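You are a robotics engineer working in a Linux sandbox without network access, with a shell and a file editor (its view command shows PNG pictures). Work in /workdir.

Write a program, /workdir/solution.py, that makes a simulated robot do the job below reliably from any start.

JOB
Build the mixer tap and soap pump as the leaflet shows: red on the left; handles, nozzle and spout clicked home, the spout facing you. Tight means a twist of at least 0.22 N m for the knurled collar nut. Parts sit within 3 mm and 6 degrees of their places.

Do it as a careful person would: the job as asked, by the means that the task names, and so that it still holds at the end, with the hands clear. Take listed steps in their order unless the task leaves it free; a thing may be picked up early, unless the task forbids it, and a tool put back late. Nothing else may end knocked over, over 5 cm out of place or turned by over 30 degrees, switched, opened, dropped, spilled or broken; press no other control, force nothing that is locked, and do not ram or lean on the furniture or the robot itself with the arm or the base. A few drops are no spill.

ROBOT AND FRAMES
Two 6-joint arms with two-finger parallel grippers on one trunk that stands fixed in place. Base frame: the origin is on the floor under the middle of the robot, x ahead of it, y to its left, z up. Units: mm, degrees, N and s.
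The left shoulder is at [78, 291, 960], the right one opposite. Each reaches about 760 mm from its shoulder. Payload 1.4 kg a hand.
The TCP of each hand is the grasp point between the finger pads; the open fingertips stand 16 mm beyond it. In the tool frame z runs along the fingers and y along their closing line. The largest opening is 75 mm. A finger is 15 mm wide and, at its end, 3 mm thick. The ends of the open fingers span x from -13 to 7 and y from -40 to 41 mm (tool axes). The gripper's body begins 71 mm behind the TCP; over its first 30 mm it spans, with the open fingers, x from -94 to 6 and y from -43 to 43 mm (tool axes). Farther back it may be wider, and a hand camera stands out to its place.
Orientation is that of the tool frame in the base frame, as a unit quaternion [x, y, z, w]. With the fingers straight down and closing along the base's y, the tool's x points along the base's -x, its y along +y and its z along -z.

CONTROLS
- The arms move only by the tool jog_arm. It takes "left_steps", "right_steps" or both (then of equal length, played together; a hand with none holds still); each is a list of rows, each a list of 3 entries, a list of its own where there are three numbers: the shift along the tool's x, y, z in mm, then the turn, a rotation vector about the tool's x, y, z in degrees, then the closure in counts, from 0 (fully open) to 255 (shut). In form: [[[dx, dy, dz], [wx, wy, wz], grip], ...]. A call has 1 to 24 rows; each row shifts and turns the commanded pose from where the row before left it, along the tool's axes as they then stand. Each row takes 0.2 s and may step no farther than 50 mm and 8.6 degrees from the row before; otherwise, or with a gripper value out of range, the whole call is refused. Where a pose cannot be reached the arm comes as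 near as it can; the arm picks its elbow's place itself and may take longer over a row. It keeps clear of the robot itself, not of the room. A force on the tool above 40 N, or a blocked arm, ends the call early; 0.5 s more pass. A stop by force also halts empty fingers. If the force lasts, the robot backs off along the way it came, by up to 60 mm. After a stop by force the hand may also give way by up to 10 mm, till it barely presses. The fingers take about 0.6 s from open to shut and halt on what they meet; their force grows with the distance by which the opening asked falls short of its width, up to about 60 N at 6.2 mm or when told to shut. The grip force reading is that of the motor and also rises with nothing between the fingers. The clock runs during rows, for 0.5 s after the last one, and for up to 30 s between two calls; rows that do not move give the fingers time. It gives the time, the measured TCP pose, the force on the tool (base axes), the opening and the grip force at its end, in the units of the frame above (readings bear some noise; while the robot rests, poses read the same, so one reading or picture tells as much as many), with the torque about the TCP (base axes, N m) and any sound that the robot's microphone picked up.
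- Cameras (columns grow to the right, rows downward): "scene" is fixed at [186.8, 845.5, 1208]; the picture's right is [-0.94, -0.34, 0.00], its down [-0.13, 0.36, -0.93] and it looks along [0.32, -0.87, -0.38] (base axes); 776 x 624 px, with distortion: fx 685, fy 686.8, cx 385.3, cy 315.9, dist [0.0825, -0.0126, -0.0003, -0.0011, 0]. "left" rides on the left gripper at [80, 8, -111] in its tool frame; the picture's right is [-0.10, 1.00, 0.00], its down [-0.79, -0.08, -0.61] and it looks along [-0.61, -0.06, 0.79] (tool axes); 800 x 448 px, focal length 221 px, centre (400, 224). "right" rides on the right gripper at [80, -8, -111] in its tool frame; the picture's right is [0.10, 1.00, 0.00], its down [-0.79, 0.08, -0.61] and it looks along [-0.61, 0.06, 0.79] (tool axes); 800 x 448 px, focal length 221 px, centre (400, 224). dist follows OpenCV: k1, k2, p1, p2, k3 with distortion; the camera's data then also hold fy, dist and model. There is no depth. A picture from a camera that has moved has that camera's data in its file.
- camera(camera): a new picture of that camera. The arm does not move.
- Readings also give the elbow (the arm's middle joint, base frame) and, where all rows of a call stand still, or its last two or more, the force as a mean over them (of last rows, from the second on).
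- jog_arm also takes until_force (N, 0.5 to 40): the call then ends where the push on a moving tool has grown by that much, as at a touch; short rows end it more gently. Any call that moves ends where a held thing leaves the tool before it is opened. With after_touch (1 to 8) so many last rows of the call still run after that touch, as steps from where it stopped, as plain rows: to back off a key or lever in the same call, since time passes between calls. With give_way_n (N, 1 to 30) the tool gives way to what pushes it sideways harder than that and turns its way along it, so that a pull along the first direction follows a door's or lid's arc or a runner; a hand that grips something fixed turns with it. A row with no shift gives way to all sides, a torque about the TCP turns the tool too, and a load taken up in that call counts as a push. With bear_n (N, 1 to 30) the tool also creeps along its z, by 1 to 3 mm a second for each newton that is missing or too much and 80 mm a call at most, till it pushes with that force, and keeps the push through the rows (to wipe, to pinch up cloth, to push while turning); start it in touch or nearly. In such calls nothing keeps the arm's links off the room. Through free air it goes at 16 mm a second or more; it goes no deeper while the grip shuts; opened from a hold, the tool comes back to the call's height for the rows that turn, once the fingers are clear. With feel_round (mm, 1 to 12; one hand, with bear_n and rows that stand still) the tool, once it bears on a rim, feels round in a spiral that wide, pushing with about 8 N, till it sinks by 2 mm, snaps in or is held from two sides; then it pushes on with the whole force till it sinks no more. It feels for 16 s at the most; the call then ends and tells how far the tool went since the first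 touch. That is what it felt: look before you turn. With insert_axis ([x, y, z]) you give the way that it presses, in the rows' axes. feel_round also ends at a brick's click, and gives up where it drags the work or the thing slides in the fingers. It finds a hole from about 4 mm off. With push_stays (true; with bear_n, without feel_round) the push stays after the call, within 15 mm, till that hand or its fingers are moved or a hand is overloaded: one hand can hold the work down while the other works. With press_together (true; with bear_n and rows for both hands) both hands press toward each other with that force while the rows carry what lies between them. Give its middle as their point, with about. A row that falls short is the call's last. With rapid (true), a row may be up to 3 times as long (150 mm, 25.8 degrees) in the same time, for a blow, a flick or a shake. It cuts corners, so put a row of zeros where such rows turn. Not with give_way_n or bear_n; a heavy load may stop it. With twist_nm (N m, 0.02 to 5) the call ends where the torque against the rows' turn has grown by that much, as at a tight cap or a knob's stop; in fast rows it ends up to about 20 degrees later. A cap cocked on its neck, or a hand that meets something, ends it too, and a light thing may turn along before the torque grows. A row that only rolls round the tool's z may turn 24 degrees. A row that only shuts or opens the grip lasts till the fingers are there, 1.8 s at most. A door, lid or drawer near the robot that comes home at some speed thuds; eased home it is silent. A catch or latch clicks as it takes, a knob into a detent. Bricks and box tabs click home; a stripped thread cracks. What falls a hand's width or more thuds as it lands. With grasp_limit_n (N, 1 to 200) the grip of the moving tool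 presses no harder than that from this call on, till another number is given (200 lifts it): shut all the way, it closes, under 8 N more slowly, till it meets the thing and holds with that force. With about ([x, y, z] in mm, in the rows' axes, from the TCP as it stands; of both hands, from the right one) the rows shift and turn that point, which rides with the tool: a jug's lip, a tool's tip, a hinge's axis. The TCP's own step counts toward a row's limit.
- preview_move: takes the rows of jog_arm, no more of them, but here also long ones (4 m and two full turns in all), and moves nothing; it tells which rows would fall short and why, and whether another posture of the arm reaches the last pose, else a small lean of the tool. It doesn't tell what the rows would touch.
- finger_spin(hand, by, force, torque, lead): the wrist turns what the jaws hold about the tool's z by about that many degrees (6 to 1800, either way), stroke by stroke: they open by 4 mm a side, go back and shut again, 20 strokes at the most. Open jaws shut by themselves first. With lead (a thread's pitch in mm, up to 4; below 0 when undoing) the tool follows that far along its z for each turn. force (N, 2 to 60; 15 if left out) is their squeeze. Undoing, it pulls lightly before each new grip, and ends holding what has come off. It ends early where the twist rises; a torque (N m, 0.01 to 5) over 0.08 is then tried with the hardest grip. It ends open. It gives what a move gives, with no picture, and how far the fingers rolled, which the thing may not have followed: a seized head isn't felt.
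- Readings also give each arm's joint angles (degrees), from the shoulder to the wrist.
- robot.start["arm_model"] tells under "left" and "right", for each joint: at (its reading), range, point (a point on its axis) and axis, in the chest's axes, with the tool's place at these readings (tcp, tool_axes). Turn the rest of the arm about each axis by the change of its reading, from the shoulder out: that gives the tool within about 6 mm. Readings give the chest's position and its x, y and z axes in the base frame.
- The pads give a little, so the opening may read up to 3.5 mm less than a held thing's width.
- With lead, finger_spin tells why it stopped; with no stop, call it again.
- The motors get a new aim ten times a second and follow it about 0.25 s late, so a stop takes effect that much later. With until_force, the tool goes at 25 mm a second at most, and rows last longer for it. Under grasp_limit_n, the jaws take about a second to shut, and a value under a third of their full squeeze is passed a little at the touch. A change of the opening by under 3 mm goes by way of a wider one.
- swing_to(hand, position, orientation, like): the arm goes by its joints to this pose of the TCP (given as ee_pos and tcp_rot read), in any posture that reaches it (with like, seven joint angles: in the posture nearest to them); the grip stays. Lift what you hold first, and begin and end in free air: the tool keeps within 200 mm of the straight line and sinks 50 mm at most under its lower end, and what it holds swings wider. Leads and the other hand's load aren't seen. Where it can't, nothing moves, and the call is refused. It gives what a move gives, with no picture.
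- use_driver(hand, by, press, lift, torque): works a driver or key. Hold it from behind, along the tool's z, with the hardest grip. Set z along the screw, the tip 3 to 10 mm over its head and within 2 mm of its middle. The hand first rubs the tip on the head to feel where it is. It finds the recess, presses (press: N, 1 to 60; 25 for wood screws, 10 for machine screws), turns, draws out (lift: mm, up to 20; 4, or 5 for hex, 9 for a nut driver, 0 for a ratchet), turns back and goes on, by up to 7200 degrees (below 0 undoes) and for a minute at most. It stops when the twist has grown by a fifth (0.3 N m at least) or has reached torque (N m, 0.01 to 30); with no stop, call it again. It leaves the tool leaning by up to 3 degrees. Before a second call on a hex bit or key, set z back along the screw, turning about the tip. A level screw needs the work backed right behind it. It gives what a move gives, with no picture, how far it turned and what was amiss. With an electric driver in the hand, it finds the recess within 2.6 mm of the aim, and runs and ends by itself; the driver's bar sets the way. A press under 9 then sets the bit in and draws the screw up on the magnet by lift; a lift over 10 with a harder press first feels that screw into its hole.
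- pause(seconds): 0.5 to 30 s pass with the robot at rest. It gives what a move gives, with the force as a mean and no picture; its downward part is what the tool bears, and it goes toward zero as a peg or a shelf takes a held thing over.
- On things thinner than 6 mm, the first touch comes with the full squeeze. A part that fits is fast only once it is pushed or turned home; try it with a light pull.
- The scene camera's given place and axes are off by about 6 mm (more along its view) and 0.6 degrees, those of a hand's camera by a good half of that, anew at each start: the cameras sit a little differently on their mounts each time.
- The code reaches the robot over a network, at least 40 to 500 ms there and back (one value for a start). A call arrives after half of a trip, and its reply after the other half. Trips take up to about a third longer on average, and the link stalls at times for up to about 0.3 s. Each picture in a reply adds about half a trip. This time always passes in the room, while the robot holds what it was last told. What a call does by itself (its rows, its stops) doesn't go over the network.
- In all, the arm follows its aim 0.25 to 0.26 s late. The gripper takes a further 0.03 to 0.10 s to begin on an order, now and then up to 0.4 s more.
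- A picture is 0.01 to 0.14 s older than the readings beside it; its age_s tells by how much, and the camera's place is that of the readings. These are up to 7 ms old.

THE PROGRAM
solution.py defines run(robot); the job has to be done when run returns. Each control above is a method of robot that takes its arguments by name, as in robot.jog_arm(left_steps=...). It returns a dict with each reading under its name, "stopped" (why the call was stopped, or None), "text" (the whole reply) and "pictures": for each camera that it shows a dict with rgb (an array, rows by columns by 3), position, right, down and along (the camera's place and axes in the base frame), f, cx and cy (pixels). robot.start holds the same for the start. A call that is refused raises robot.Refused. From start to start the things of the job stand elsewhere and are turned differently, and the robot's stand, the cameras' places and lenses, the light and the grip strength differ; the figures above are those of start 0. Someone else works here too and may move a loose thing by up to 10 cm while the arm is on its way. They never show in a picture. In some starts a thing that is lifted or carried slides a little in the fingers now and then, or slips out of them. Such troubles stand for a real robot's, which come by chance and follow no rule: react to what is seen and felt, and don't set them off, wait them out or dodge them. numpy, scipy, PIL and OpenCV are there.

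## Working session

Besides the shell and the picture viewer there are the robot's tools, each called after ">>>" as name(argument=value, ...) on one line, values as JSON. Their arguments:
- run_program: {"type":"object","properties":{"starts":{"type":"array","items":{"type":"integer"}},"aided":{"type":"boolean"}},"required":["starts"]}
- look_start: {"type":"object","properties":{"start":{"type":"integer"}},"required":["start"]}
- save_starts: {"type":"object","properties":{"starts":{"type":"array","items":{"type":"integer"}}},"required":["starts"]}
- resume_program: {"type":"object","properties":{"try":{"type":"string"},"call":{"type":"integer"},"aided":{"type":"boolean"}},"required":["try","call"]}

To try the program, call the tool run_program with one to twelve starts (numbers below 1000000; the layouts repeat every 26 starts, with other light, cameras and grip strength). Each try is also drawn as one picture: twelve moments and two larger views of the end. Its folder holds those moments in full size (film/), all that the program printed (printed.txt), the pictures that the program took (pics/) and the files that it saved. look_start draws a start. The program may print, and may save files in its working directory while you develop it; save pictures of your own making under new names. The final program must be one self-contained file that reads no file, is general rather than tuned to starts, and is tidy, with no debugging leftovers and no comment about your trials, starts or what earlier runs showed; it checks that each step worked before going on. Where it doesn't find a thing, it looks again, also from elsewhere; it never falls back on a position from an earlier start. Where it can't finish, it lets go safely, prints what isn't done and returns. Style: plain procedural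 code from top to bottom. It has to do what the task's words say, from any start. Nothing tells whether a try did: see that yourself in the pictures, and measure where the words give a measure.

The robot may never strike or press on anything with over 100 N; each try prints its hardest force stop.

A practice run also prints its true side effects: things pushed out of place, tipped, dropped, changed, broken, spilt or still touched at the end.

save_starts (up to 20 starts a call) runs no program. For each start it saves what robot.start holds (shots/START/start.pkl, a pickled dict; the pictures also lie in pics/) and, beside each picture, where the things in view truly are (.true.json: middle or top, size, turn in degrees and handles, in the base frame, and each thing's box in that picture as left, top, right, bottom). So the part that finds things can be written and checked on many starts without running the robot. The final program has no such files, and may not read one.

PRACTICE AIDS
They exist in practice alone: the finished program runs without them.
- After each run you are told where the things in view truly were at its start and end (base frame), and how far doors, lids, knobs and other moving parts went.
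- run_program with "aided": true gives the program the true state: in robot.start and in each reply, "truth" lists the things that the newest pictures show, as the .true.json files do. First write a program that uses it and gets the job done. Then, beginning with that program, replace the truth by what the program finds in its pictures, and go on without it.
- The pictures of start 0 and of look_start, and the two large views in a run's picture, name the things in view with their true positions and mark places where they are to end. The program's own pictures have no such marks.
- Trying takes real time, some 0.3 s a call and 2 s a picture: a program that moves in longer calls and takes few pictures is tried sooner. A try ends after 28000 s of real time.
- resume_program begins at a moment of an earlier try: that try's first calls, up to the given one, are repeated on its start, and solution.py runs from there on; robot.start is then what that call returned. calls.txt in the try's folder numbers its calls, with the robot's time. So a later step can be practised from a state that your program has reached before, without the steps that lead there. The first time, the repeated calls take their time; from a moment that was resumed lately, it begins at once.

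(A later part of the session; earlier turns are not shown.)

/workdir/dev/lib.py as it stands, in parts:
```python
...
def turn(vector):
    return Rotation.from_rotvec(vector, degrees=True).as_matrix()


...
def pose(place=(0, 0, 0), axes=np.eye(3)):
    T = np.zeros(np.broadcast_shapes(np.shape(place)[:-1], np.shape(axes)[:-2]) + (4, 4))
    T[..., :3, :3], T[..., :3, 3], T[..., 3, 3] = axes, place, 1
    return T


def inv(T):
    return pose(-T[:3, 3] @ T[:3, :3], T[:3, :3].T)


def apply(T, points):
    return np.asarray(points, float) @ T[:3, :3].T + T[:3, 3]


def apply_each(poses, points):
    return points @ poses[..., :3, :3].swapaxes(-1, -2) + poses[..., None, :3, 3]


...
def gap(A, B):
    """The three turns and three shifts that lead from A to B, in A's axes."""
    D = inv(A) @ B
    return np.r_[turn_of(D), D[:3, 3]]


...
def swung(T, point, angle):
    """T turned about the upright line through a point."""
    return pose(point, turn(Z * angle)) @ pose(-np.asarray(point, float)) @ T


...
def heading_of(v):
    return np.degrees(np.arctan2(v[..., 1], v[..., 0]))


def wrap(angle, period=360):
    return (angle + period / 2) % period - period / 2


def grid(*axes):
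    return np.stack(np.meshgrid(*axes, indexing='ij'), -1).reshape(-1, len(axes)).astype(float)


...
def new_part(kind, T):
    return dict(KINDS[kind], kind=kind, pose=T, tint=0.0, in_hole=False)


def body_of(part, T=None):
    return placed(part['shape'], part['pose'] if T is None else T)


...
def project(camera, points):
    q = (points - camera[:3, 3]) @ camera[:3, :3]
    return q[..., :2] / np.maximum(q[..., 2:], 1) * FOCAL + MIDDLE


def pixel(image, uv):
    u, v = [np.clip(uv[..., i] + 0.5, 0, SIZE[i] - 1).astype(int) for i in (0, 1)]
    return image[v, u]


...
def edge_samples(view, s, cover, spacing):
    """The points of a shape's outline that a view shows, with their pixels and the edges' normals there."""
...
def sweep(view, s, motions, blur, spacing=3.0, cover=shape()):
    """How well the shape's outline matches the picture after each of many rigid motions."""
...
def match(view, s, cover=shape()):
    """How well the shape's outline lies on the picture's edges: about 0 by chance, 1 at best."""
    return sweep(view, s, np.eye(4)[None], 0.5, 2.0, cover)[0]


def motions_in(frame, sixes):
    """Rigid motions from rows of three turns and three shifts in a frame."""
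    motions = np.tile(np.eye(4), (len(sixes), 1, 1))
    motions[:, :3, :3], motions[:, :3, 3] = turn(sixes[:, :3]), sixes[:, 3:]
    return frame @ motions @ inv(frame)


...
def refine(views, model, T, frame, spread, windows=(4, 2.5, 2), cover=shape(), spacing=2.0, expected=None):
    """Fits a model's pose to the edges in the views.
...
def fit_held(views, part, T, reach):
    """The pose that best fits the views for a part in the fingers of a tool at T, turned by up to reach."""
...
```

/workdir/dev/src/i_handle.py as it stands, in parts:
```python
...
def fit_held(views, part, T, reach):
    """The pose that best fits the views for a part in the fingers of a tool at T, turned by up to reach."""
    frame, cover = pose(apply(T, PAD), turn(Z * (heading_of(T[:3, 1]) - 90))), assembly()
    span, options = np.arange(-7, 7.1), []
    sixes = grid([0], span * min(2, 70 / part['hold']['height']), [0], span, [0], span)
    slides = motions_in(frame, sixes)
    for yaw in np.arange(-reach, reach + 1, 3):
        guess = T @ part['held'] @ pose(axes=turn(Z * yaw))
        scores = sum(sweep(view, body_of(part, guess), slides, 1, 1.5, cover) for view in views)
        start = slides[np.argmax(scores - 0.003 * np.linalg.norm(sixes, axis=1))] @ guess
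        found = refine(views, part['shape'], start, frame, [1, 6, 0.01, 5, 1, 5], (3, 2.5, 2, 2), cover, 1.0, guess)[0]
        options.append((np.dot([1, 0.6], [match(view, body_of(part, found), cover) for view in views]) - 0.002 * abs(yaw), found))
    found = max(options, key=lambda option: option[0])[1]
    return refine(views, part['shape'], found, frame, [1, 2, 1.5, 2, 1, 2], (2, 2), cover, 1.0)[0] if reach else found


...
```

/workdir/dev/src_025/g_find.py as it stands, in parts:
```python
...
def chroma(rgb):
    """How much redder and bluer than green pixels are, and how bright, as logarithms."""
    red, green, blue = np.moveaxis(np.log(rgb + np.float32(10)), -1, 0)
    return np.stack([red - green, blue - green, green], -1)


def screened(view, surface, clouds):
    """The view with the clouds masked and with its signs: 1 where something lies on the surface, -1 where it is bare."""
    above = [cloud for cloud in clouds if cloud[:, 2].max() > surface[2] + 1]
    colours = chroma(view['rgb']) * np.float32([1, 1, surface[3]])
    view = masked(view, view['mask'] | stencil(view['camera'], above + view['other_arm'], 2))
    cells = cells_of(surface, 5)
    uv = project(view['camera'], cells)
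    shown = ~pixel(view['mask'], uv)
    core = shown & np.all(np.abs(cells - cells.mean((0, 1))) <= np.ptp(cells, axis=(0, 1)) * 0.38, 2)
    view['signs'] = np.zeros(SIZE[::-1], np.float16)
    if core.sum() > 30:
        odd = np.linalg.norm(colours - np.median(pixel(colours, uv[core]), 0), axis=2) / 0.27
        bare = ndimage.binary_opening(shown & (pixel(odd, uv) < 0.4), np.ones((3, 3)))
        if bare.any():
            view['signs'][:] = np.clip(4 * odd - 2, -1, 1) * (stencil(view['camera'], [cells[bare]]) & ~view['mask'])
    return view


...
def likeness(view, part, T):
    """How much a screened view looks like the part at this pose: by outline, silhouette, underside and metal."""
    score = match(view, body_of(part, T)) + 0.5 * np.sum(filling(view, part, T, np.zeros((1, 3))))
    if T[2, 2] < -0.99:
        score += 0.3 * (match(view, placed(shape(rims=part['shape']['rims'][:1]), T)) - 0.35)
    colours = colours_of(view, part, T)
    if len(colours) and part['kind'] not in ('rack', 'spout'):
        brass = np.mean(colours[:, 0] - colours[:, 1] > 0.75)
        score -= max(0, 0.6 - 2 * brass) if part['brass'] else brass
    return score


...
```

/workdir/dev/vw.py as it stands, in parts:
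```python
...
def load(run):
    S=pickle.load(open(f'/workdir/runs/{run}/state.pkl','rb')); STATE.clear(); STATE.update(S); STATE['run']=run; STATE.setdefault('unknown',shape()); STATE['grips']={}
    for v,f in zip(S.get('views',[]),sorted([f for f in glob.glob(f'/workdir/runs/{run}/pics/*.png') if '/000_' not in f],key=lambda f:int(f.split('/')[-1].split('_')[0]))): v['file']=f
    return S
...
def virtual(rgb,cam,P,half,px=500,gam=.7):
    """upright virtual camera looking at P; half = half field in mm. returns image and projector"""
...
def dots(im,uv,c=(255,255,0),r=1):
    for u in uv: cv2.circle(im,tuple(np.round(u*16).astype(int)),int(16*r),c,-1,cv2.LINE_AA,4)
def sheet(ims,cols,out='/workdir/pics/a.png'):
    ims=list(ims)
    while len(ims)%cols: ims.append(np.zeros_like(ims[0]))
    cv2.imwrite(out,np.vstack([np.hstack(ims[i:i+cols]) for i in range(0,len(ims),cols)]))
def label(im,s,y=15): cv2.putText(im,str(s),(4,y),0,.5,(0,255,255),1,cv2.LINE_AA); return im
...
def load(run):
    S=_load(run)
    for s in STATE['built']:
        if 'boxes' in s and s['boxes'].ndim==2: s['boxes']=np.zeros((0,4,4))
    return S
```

```bash
cd /workdir/dev; export OMP_NUM_THREADS=1
python3 - <<'E'
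import pickle
c=pickle.load(open('held_cases.pkl','rb'))
for k in ('handle','nozzle','spout'):
    x=[a for a in c if a['kind']==k][0]; print(x['truth'], x['pose'].round(2))
S=pickle.load(open('/workdir/runs/025_start0/state.pkl','rb'))
for t in S['start_truth']: print({k:v for k,v in t.items() if k!='box'})
E
```

```text
{'name': 'red cross handle', 'centre': [537.0, 91.0, 906.0], 'size': [66.0, 66.0, 28.0], 'yaw': 0.0, 'tilt': 1, 'foot_top_z': [892.0, 920.0]} [[ 1.000e-02 -1.000e+00 -0.000e+00 -4.100e+00]
 [ 1.000e+00  1.000e-02 -0.000e+00  7.707e+01]
 [ 0.000e+00 -0.000e+00  1.000e+00  9.768e+01]
 [ 0.000e+00  0.000e+00  0.000e+00  1.000e+00]]
{'name': 'soap nozzle', 'centre': [515.0, -155.0, 869.0], 'size': [25.0, 68.0, 24.0], 'yaw': -90.0, 'tilt': 0, 'foot_top_z': [856.0, 881.0]} [[-1.000e+00 -1.000e-02 -1.000e-02 -3.990e+00]
 [ 1.000e-02 -1.000e+00 -1.000e-02 -1.694e+02]
 [-1.000e-02 -1.000e-02  1.000e+00  6.128e+01]
 [ 0.000e+00  0.000e+00  0.000e+00  1.000e+00]]
{'name': 'swivel spout', 'centre': [492.0, 17.0, 987.0], 'size': [25.0, 134.0, 216.0], 'yaw': -92.0, 'tilt': 2, 'foot_top_z': [877.0, 1097.0]} [[-1.000e+00 -3.000e-02 -3.000e-02  8.980e+00]
 [ 3.000e-02 -1.000e+00  1.000e-02  9.900e-01]
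 [-3.000e-02  1.000e-02  1.000e+00  8.093e+01]
 [ 0.000e+00  0.000e+00  0.000e+00  1.000e+00]]
{'name': 'red tap cartridge', 'centre': [468.0, 380.0, 755.0], 'size': [24.0, 24.0, 51.0], 'yaw': -70.0, 'tilt': 0, 'foot_top_z': [730.0, 781.0]}
{'name': 'valve shroud', 'centre': [600.0, 255.0, 742.0], 'size': [49.0, 49.0, 25.0], 'yaw': -60.0, 'tilt': 0, 'foot_top_z': [730.0, 755.0]}
{'name': 'blue tap cartridge', 'centre': [424.0, 201.0, 755.0], 'size': [24.0, 24.0, 51.0], 'yaw': -74.0, 'tilt': 0, 'foot_top_z': [730.0, 781.0]}
{'name': 'valve shroud', 'centre': [519.0, 246.0, 742.0], 'size': [49.0, 49.0, 25.0], 'yaw': -111.0, 'tilt': 0, 'foot_top_z': [730.0, 755.0]}
{'name': 'spout bush', 'centre': [395.0, -346.0, 747.0], 'size': [34.0, 34.0, 35.0], 'yaw': -61.0, 'tilt': 0, 'foot_top_z': [730.0, 765.0]}
{'name': 'spout trim ring', 'centre': [410.0, -409.0, 736.0], 'size': [42.0, 42.0, 13.0], 'yaw': -80.0, 'tilt': 0, 'foot_top_z': [730.0, 743.0]}
{'name': 'soap pump flange', 'centre': [370.0, -275.0, 760.0], 'size': [40.0, 40.0, 44.0], 'yaw': -90.0, 'tilt': 0, 'foot_top_z': [738.0, 782.0]}
{'name': 'soap pump', 'centre': [440.0, -275.0, 778.0], 'size': [25.0, 25.0, 79.0], 'yaw': -90.0, 'tilt': 0, 'foot_top_z': [738.0, 817.0]}
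{'name': 'knurled collar nut', 'centre': [408.0, 322.0, 737.0], 'size': [42.0, 42.0, 14.0], 'yaw': -112.0, 'tilt': 0, 'foot_top_z': [730.0, 744.0]}
{'name': 'red cross handle', 'centre': [708.0, 268.0, 744.0], 'size': [66.0, 66.0, 28.0], 'yaw': -38.0, 'tilt': 0, 'foot_top_z': [730.0, 757.0]}
{'name': 'knurled collar nut', 'centre': [392.0, 103.0, 737.0], 'size': [42.0, 42.0, 14.0], 'yaw': -87.0, 'tilt': 0, 'foot_top_z': [730.0, 744.0]}
{'name': 'blue cross handle', 'centre': [646.0, 99.0, 744.0], 'size': [66.0, 66.0, 28.0], 'yaw': -62.0, 'tilt': 0, 'foot_top_z': [730.0, 757.0]}
{'name': 'swivel spout', 'centre': [559.0, -313.0, 842.0], 'size': [25.0, 134.0, 216.0], 'yaw': 50.0, 'tilt': 2, 'foot_top_z': [731.0, 952.0]}
{'name': 'soap nozzle', 'centre': [489.0, -408.0, 742.0], 'size': [25.0, 68.0, 24.0], 'yaw': 82.0, 'tilt': 0, 'foot_top_z': [730.0, 754.0]}
```

```bash
cd /workdir/dev; export OMP_NUM_THREADS=1
cat > w9.py <<'E'
from vw import *
import lib,sys
np.set_printoptions(linewidth=220,precision=2,suppress=True)
cases=pickle.load(open('held_cases.pkl','rb')); rng=np.random.default_rng(0); ims=[]
for spec in sys.argv[1:]:
    r,call,d=spec.split(':'); c=[c for c in cases if c['run']==f'025_start{r}' and c['call']==int(call)][0]; kind=c['kind']
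    lib.assembly=lambda: c['cover']
    part=new_part(kind,None); part['hold']=part['holds'][0]; true=swung(c['pose'],c['pose'][:3,3],-c['err'])
    g=swung(true,true[:3,3],float(d)); part['held']=inv(c['T'])@g
    F=fit_held(c['views'],part,c['T'],{'handle':12}.get(kind,21))
    print(spec,gap(true,F),[[round(match(v,body_of(part,T),c['cover']),2) for v in c['views']] for T in (true,F)],c['truth']['centre'],true[:3,3],F[:3,3])
    for v in c['views']:
        P=apply(true,part['middle']); half=130 if kind=='spout' else 50
        im,pr=virtual(v['rgb'],v['camera'],P,half,400)
        for T,col in ((true,(255,255,0)),(F,(0,0,255))): dots(im,pr(edge_samples(v,body_of(part,T),c['cover'],2.5 if kind!='spout' else 6)[0]),col,.8)
        ims.append(label(im,spec))
sheet(ims,4)
E
python3 w9.py 2:809:-7 11:635:7 14:1453:7 14:1459:-7 7:635:-7 7:545:-7 14:1518:7 2:856:7
```

```text
2:809:-7 [ 0.13  0.36 -0.36 -0.05  0.05 -0.03] [[np.float32(0.37), np.float32(0.36)], [np.float32(0.39), np.float32(0.37)]] [542.0, -60.0, 900.0] [  0.31 -74.57  91.35] [  0.26 -74.52  91.32]
11:635:7 [ 1.22 -0.05 -0.42  0.34  3.23  1.21] [[np.float32(0.34), np.float32(0.18)], [np.float32(0.37), np.float32(0.26)]] [540.0, -12.0, 900.0] [ 2.66 73.71 90.05] [-0.61 73.99 91.15]
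14:1453:7 [-2.24  1.43 -0.37  2.16 -1.27 -0.47] [[np.float32(0.1), np.float32(0.25)], [np.float32(0.33), np.float32(0.27)]] [533.0, -59.0, 904.0] [ -7.85 -75.09  96.27] [ -6.6  -72.92  95.79]
14:1459:-7 [-1.16 -0.05  2.67  0.01 -0.6  -0.42] [[np.float32(0.34), np.float32(0.18)], [np.float32(0.28), np.float32(0.28)]] [541.0, -60.0, 902.0] [  0.48 -74.8   93.36] [  1.09 -74.82  92.94]
7:635:-7 [-2.07  1.01 -4.92 -0.2  -0.6  -0.13] [[np.float32(0.27), np.float32(0.24)], [np.float32(0.23), np.float32(0.36)]] [540.0, -59.0, 897.0] [ -0.76 -74.23  89.1 ] [ -0.16 -74.43  88.97]
7:545:-7 [-0.9  -0.8  -0.01  0.85 -3.39  0.36] [[np.float32(0.26), np.float32(0.38)], [np.float32(0.39), np.float32(0.45)]] [520.0, -155.0, 861.0] [   1.76 -173.62   52.98] [   0.85 -170.24   53.26]
14:1518:7 [ 3.07  0.3  10.37  0.43  9.44 -5.29] [[np.float32(0.14), np.float32(0.26)], [np.float32(0.39), np.float32(0.33)]] [473.0, 16.0, 930.0] [ 7.89  9.67 34.98] [ 8.73  0.41 29.42]
2:856:7 [-0.66  0.27  7.27  1.82 -6.52  1.71] [[np.float32(0.37), np.float32(0.14)], [np.float32(0.44), np.float32(0.37)]] [474.0, 5.0, 981.0] [-12.52  -6.5   73.85] [-13.9    0.16  75.41]
```

View /workdir/pics/a.png

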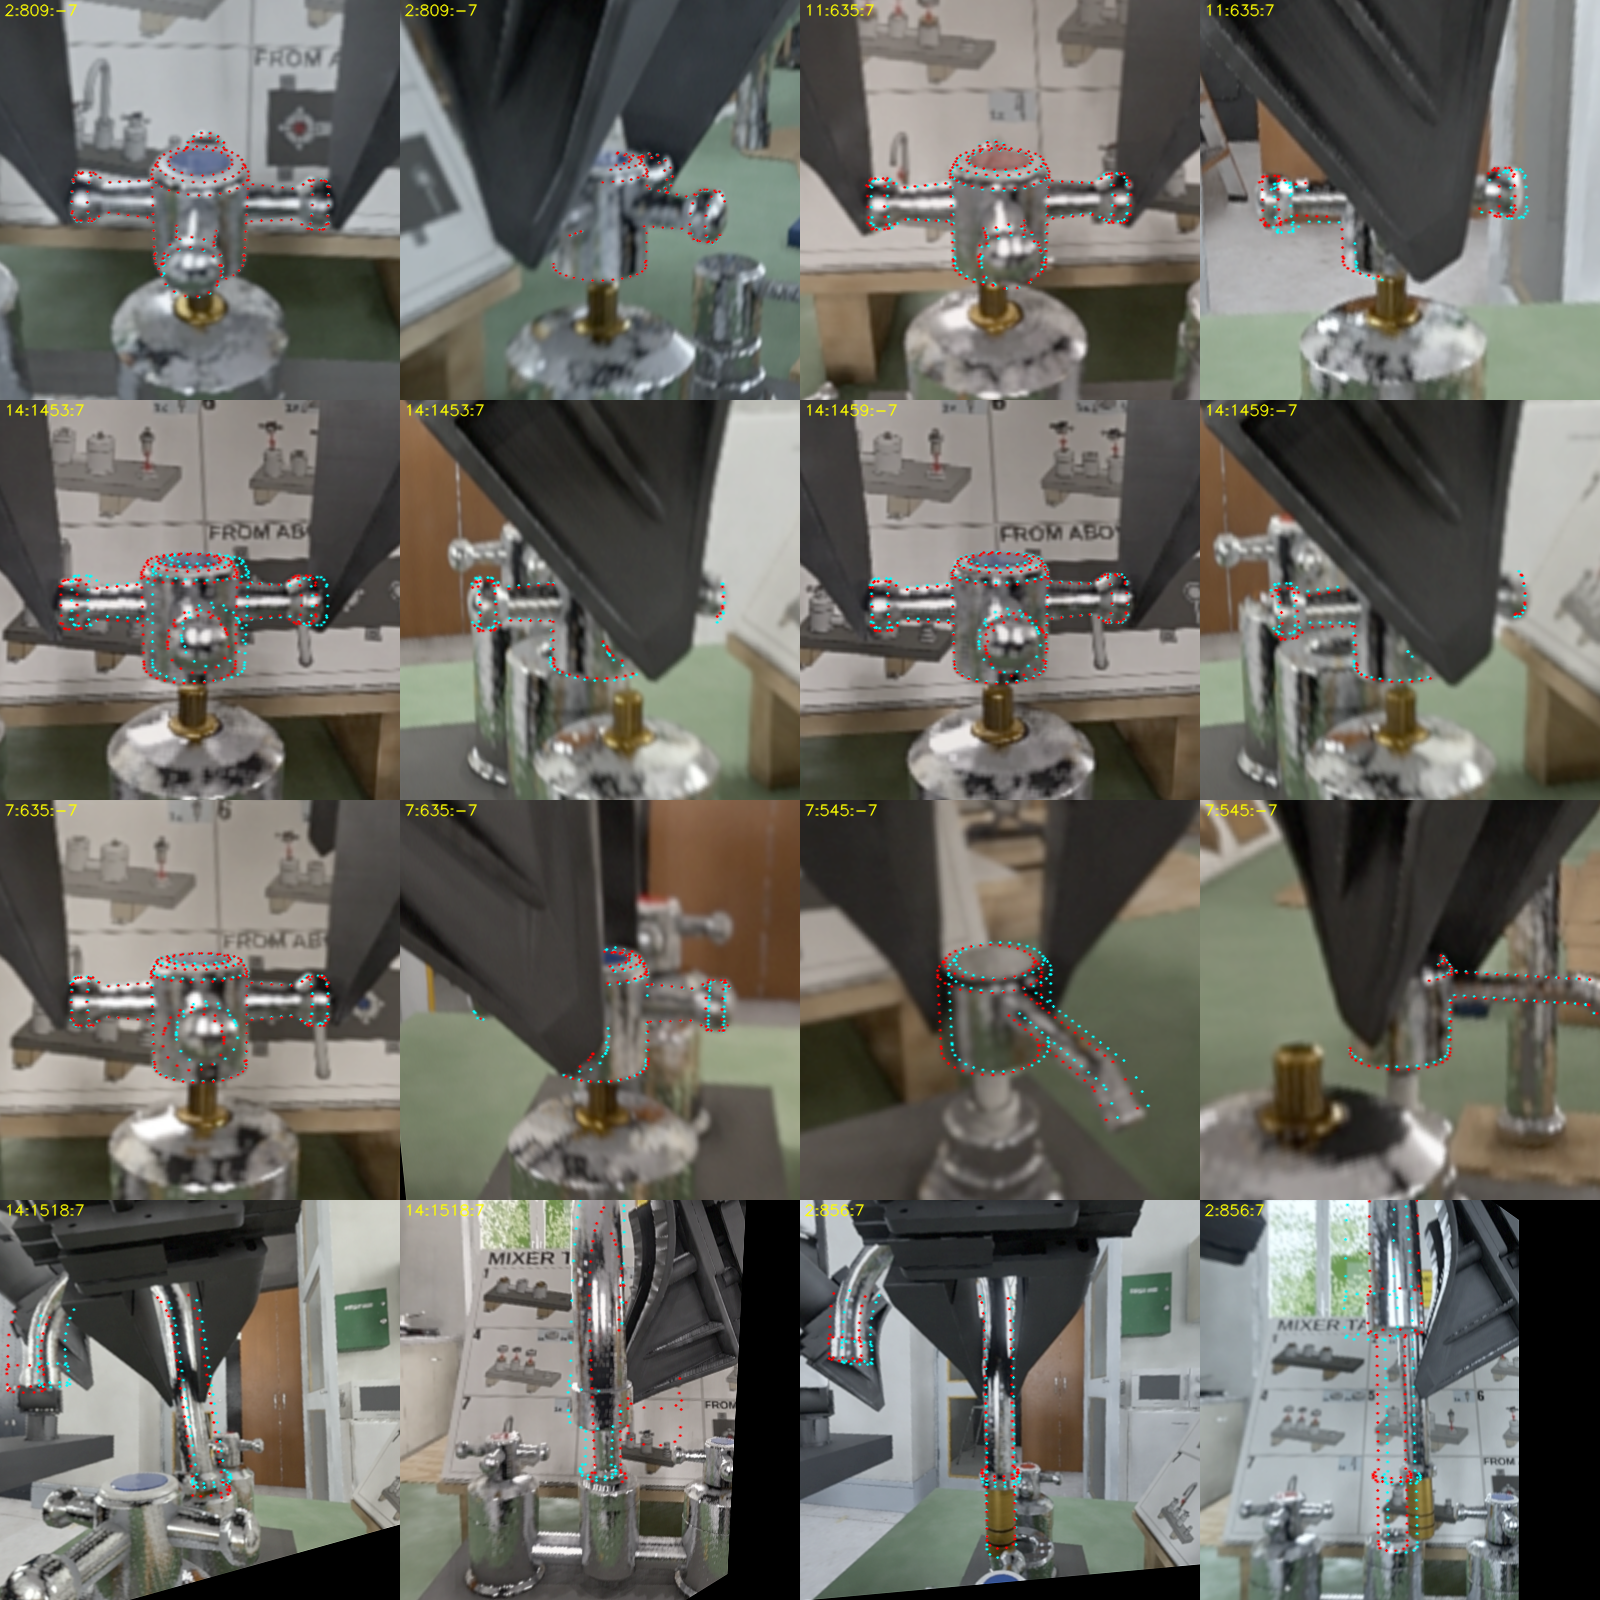

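```bash
cd /workdir/dev; export OMP_NUM_THREADS=1
cat > w10.py <<'E'
from vw import *
import lib,sys
np.set_printoptions(linewidth=220,precision=2,suppress=True)
cases=[c for c in pickle.load(open('held_cases.pkl','rb')) if c['kind']=='spout']; ims=[]
for c in cases[int(sys.argv[1])::int(sys.argv[2])]:
    kind=c['kind']; lib.assembly=lambda: c['cover']
    part=new_part(kind,None); part['hold']=part['holds'][0]; g=c['pose']; part['held']=inv(c['T'])@g
    F=fit_held(c['views'],part,c['T'],21)
    print(c['run'],c['call'],gap(g,F),[[round(float(match(v,body_of(part,T),c['cover'])),2) for v in c['views']] for T in (g,F)],c['truth']['centre'],c['truth']['tilt'],c['truth']['yaw'],'yaw %.1f'%wrap(heading_of(F[:3,0])+90),F[:3,3],F[:2,2]*57.3,'eye',c['views'][1]['camera'][:3,3].round())
    for v in c['views']:
        P=apply(g,part['middle']); im,pr=virtual(v['rgb'],v['camera'],P,140,400)
        for T,col in ((g,(255,255,0)),(F,(0,0,255))): dots(im,pr(edge_samples(v,body_of(part,T),c['cover'],6)[0]),col,.8)
        ims.append(label(im,f"{c['run']} {c['call']}"))
sheet(ims,4)
E
python3 w10.py 0 2
```

```text
025_start0 881 [-0.84  0.58 -0.37  0.18 -0.79  1.95] [[0.38, 0.42], [0.47, 0.48]] [492.0, 17.0, 987.0] 2 -92.0 yaw -92.1 [ 8.76  1.81 82.86] [-2.18 -0.33] eye [-272.   43.  180.]
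025_start0 887 [-0.12  0.54  0.08 -0.37 -0.41  1.14] [[0.47, 0.51], [0.52, 0.54]] [486.0, 14.0, 984.0] 1 -89.0 yaw -88.7 [ 0.68 -1.79 80.05] [-1.08  1.42] eye [-272.   42.  180.]
025_start2 853 [-3.17 -0.91 -5.94  0.87 -4.08 -2.29] [[0.45, 0.35], [0.51, 0.38]] [491.0, 25.0, 981.0] 1 -102.0 yaw -103.4 [ 2.74 19.36 71.88] [ 0.12 -7.14] eye [-275.  -11.  180.]
025_start3 696 [ -0.09  -0.21 -11.58   0.09  -0.12  -4.05] [[0.35, 0.31], [0.47, 0.41]] [491.0, 22.0, 986.0] 2 -103.0 yaw -102.1 [ 7.45 -7.33 82.48] [-1.62  1.75] eye [-276.   -5.  177.]
025_start3 702 [ 0.01  0.11 -0.02 -0.58 -0.02 -0.21] [[0.46, 0.35], [0.48, 0.35]] [463.0, 4.0, 978.0] 1 -90.0 yaw -90.4 [-23.62  -8.84  71.55] [ 0.16 -1.43] eye [-275.  -10.  177.]
025_start7 858 [-0.64  0.2   0.02 -0.45 -0.91 -0.37] [[0.45, 0.44], [0.5, 0.44]] [487.0, 15.0, 984.0] 1 -90.0 yaw -90.1 [ 0.1   1.2  76.92] [ 0.75 -0.5 ] eye [-272.   38.  180.]
025_start11 733 [-0.96  0.88 -0.01 -1.12 -1.09  0.87] [[0.38, 0.42], [0.5, 0.45]] [489.0, -76.0, 986.0] 3 -97.0 yaw -97.9 [ 7.7   4.35 82.92] [-2.98 -0.98] eye [-273.   50.  181.]
025_start14 1512 [-0.97 -0.65 -9.19 -0.36 -1.76 -7.44] [[0.28, 0.36], [0.45, 0.5]] [492.0, 29.0, 987.0] 2 -104.0 yaw -104.7 [ 8.44  2.08 83.26] [-1.65 -0.7 ] eye [-272.  -12.  178.]
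025_start14 1518 [ 3.06  0.41  0.39  0.82  9.48 -5.2 ] [[0.15, 0.24], [0.31, 0.35]] [473.0, 16.0, 930.0] 9 -87.0 yaw -86.7 [ 8.31  0.35 29.44] [-8.56  0.99] eye [-271.  -15.  179.]
```

View /workdir/pics/a.png

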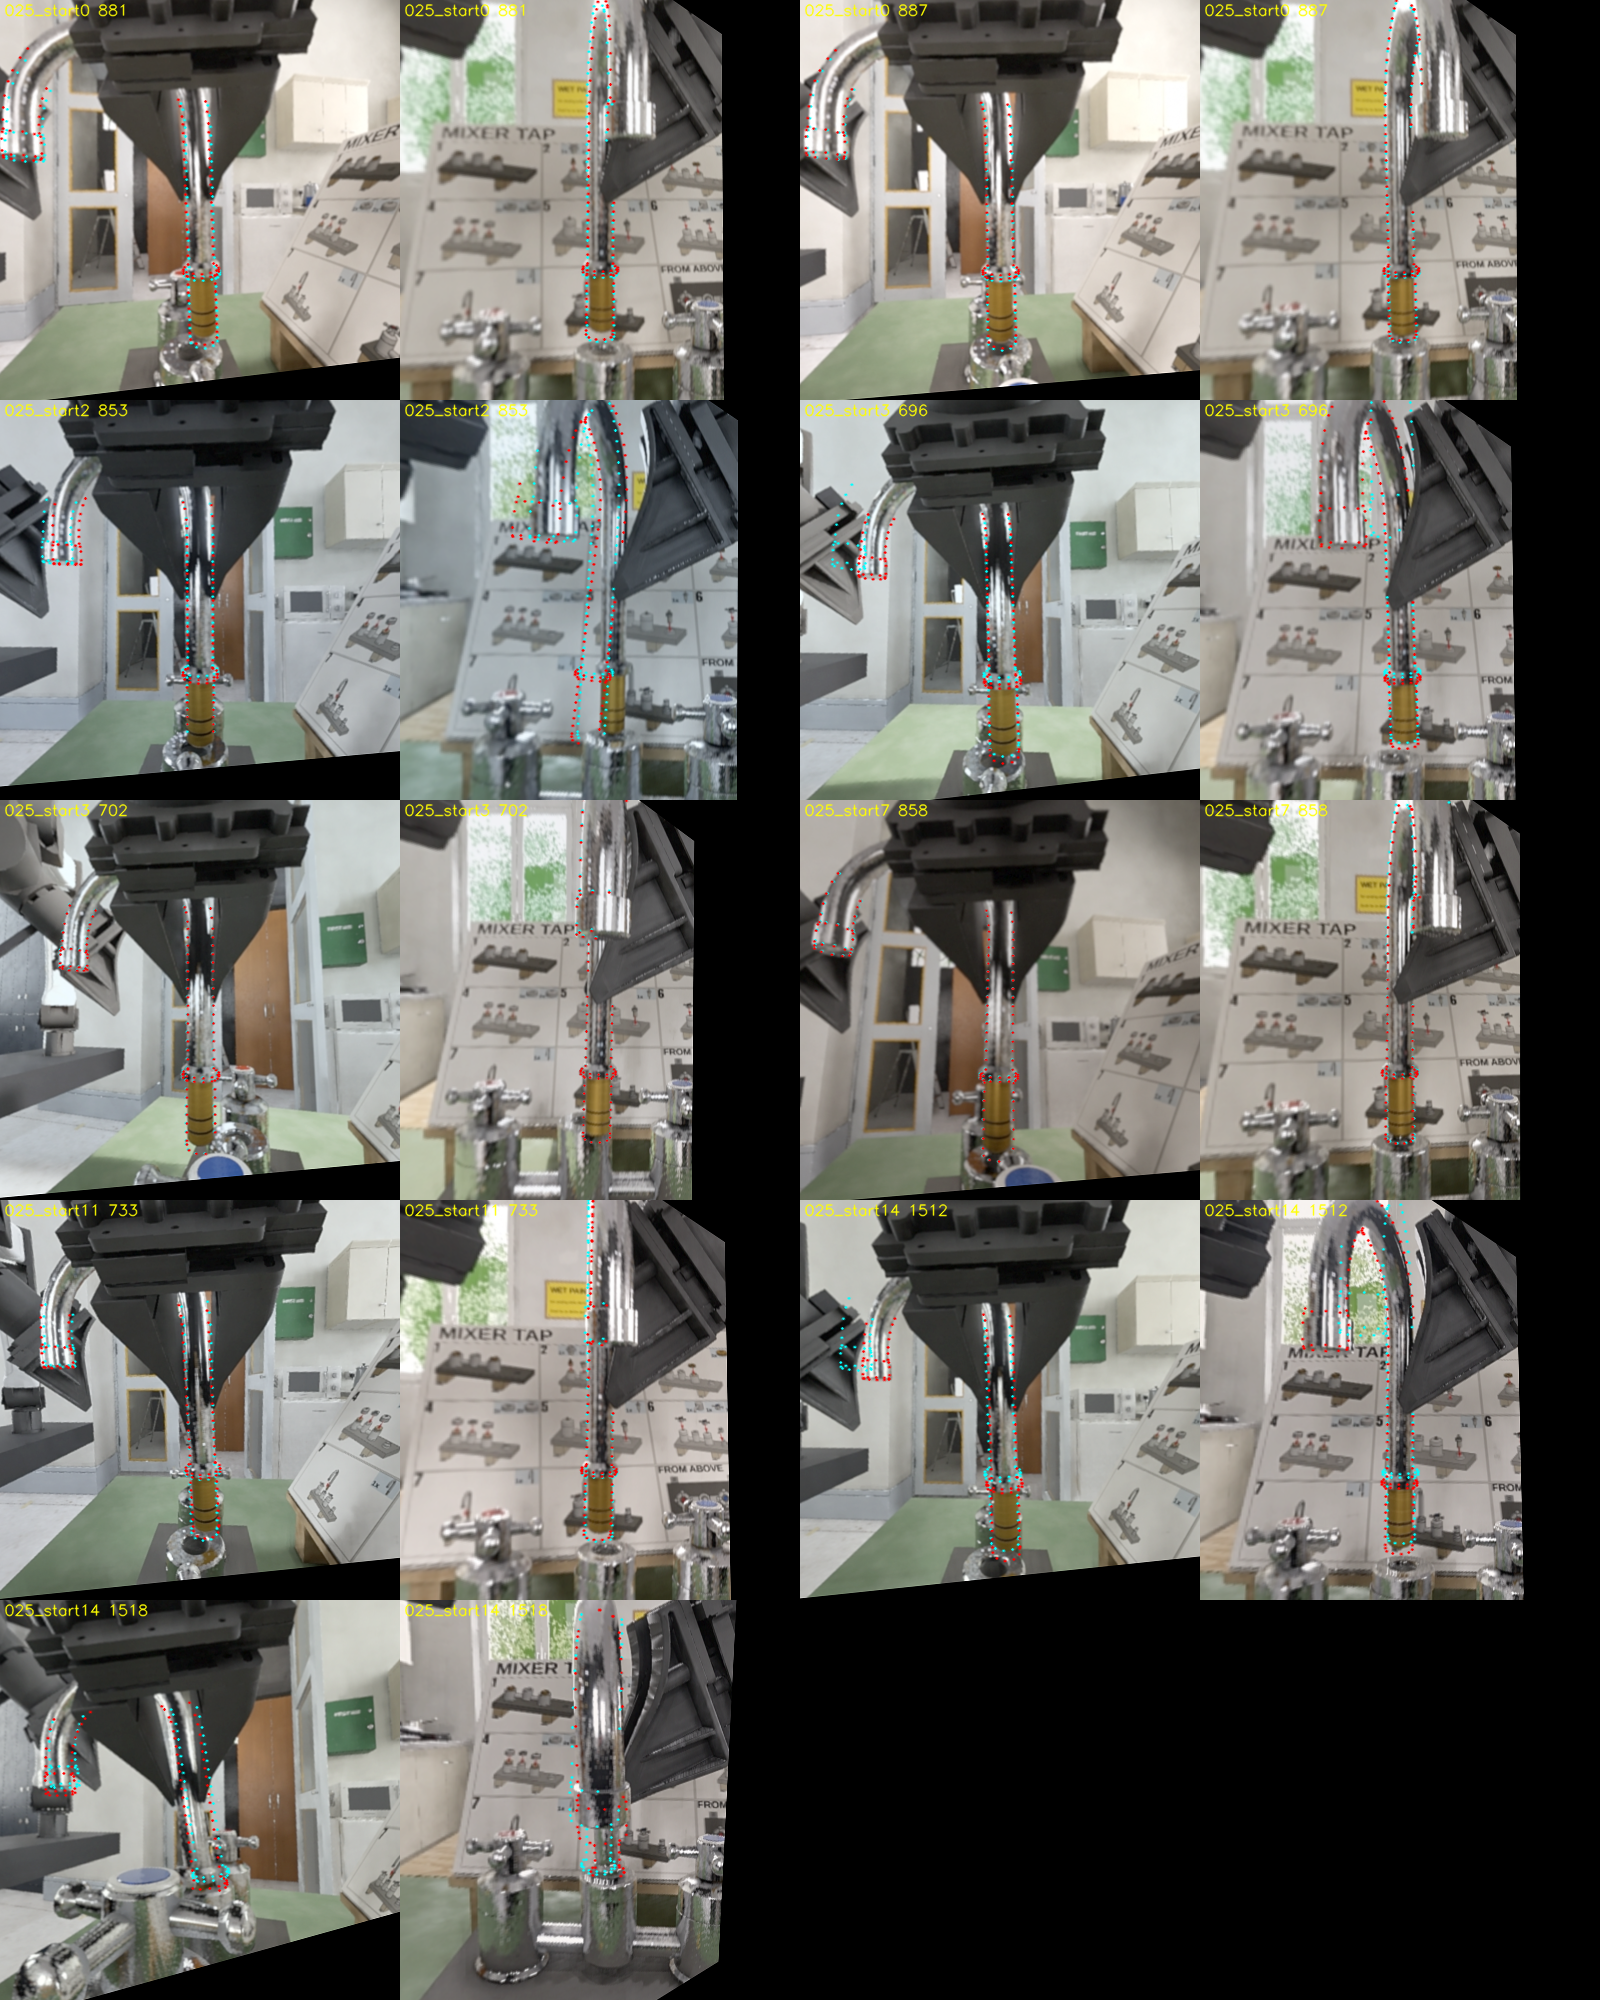

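```bash
cd /workdir/dev; export OMP_NUM_THREADS=1
python3 - <<'E'
def sub(f,a,b,n=1):
    s=open(f).read(); assert s.count(a)>=1,(f,a); open(f,'w').write(s.replace(a,b,n))
sub('src/i_handle.py','''    sixes = grid([0], span * min(2, 70 / part['hold']['height']), [0], span, [0], span)
    slides = motions_in(frame, sixes)
    for yaw in np.arange(-reach, reach + 1, 3):
        guess = T @ part['held'] @ pose(axes=turn(Z * yaw))
        scores = sum(sweep(view, body_of(part, guess), slides, 1, 1.5, cover) for view in views)
        start = slides[np.argmax(scores - 0.003 * np.linalg.norm(sixes, axis=1))] @ guess
        found = refine(views, part['shape'], start, frame, [1, 6, 0.01, 5, 1, 5], (3, 2.5, 2, 2), cover, 1.0, guess)[0]
        options.append((np.dot([1, 0.6], [match(view, body_of(part, found), cover) for view in views]) - 0.002 * abs(yaw), found))
''','''    sixes = grid([0], span * min(2, 110 / part['hold']['height']), [0], span, [0], span)
    slides, odds = motions_in(frame, sixes), -0.003 * np.linalg.norm(sixes, axis=1)
    if part['kind'] == 'spout':
        spigot = apply_each(slides @ T @ part['held'], grid([-5, 5], [-5, 5], [15, 25, 33, 41]))
        odds += 0.3 * sum(brassiness(chroma(pixel(view['rgb'], project(view['camera'], spigot)))) for view in views)
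        slides, odds = slides[odds > odds.max() - 0.2], odds[odds > odds.max() - 0.2]
    for yaw in np.arange(-reach, reach + 1, 3):
        guess = T @ part['held'] @ pose(axes=turn(Z * yaw))
        start = slides[np.argmax(odds + sum(sweep(view, body_of(part, guess), slides, 1, 1.5, cover) for view in views))] @ guess
        found = refine(views, part['shape'], start, frame, [1, 6, 0.01, 5, 1, 5], (3, 2.5, 2, 2), cover, 1.0, guess)[0]
        options.append((np.dot([1, 0.6], [match(view, body_of(part, found), cover) for view in views]) - 0.002 * abs(yaw), found))
''')
sub('src/g_find.py','''        brass = np.mean(colours[:, 0] - colours[:, 1] > 0.75)
''','''        brass = brassiness(colours)
''')
sub('src/g_find.py','''def screened(''','''def brassiness(colours):
    return np.mean(colours[..., 0] - colours[..., 1] > 0.75, -1)


def screened(''')
E
sh mk.sh; time python3 w10.py 3 1 | cut -c1-220
```

```text
025_start2 850 [ -1.28   0.3  -12.22  -1.39  -1.97  -5.31] [[0.32, 0.31], [0.48, 0.45]] [490.0, 28.0, 982.0] 4 -102.0 yaw -102.2 [ 5.2  -4.7  79.19] [-2.26  3.68] eye [-276.  -10.  179.]
025_start2 853 [-0.03  0.29 -5.4  -0.7   6.24  0.49] [[0.45, 0.35], [0.53, 0.4]] [491.0, 25.0, 981.0] 1 -102.0 yaw -103.0 [ 2.91  8.77 73.95] [-0.48 -3.86] eye [-275.  -11.  180.]
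025_start2 856 [ 2.54  0.12 -3.24 -1.77 12.07  1.86] [[0.46, 0.21], [0.41, 0.29]] [474.0, 5.0, 981.0] 3 -94.0 yaw -92.2 [-10.56 -18.5   75.97] [-0.98  3.63] eye [-275.  -10.  180.]
025_start3 696 [ -0.09  -0.21 -11.58   0.09  -0.12  -4.05] [[0.35, 0.31], [0.47, 0.41]] [491.0, 22.0, 986.0] 2 -103.0 yaw -102.1 [ 7.45 -7.33 82.48] [-1.62  1.75] eye [-276.   -5.  177.]
025_start3 699 [-0.01  0.06 -0.01 -0.02  0.    0.03] [[0.47, 0.53], [0.46, 0.53]] [487.0, 26.0, 983.0] 0 -102.0 yaw -101.7 [ 0.46 -1.09 76.72] [-0.11  0.29] eye [-274.   -8.  179.]
025_start3 702 [-0.1  -0.63 -0.07  0.93 -0.1  -2.78] [[0.46, 0.35], [0.43, 0.38]] [463.0, 4.0, 978.0] 1 -90.0 yaw -90.4 [-25.14  -8.68  68.99] [ 0.9  -1.54] eye [-275.  -10.  177.]
025_start7 855 [ 0.13 -0.36  0.14  0.22  0.28 -2.68] [[0.39, 0.5], [0.45, 0.47]] [485.0, 11.0, 987.0] 3 -90.0 yaw -90.1 [-3.62 -9.41 79.53] [1.44 2.98] eye [-273.   38.  180.]
025_start7 858 [-0.64  0.2   0.02 -0.45 -0.91 -0.37] [[0.45, 0.44], [0.5, 0.44]] [487.0, 15.0, 984.0] 1 -90.0 yaw -90.1 [ 0.1   1.2  76.92] [ 0.75 -0.5 ] eye [-272.   38.  180.]
025_start7 861 [-0.18  0.33 -0.35 -0.77 -0.26  2.02] [[0.48, 0.47], [0.51, 0.45]] [485.0, 14.0, 985.0] 0 -90.0 yaw -88.9 [ 0.48 -0.44 77.86] [ 0.08 -0.12] eye [-272.   38.  180.]
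025_start11 733 [-0.96  0.85 -0.01 -1.06 -1.07  0.84] [[0.38, 0.42], [0.51, 0.46]] [489.0, -76.0, 986.0] 3 -97.0 yaw -97.9 [ 7.64  4.35 82.88] [-2.95 -0.99] eye [-273.   50.  181.]
025_start11 736 [ 0.05  0.38  0.11 -1.03  0.25 -1.59] [[0.31, 0.5], [0.34, 0.5]] [512.0, -81.0, 962.0] 12 -89.0 yaw -90.5 [63.98  8.61 80.89] [-12.5   -2.28] eye [-273.   49.  180.]
025_start14 1512 [-0.97 -0.67 -9.18 -0.34 -1.75 -7.47] [[0.28, 0.36], [0.45, 0.49]] [492.0, 29.0, 987.0] 2 -104.0 yaw -104.7 [ 8.41  2.08 83.22] [-1.64 -0.7 ] eye [-272.  -12.  178.]
025_start14 1515 [-0.05  1.28  0.19  0.26  0.34 -1.74] [[0.25, 0.49], [0.48, 0.56]] [485.0, 21.0, 977.0] 2 -98.0 yaw -98.0 [ 3.58  0.39 72.63] [-1.79 -0.82] eye [-272.  -12.  179.]
025_start14 1518 [ 5.33  0.65  3.4   0.55 11.41 -8.3 ] [[0.15, 0.24], [0.35, 0.35]] [473.0, 16.0, 930.0] 9 -87.0 yaw -83.7 [ 9.11 -1.45 26.36] [-9.03  3.21] eye [-271.  -15.  179.]
real	0m55.249s
user	0m54.569s
sys	0m0.536s
```

```bash
cd /workdir/dev; export OMP_NUM_THREADS=1
cat > w11.py <<'E'
from vw import *
import lib,sys
cases=[c for c in pickle.load(open('held_cases.pkl','rb')) if c['kind']=='spout' and c['call'] in (887,699,858,1515)]; ims=[]
for c in cases:
    lib.assembly=lambda: c['cover']
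    part=new_part('spout',None); part['hold']=part['holds'][0]; g=c['pose']; part['held']=inv(c['T'])@g
    F=fit_held(c['views'],part,c['T'],3)
    for v,P in ((c['views'][0],[0,0,22]),(c['views'][1],[0,0,22]),(c['views'][0],[110,0,145]),(c['views'][1],[110,0,145])):
        im,pr=virtual(v['rgb'],v['camera'],apply(F,P),40,400)
        dots(im,pr(edge_samples(v,body_of(part,F),c['cover'],2.5)[0]),(0,0,255),1)
        ims.append(label(im,f"{c['run']} {c['call']}"))
sheet(ims,4)
E
python3 w11.py
```

```text
(no output)
```

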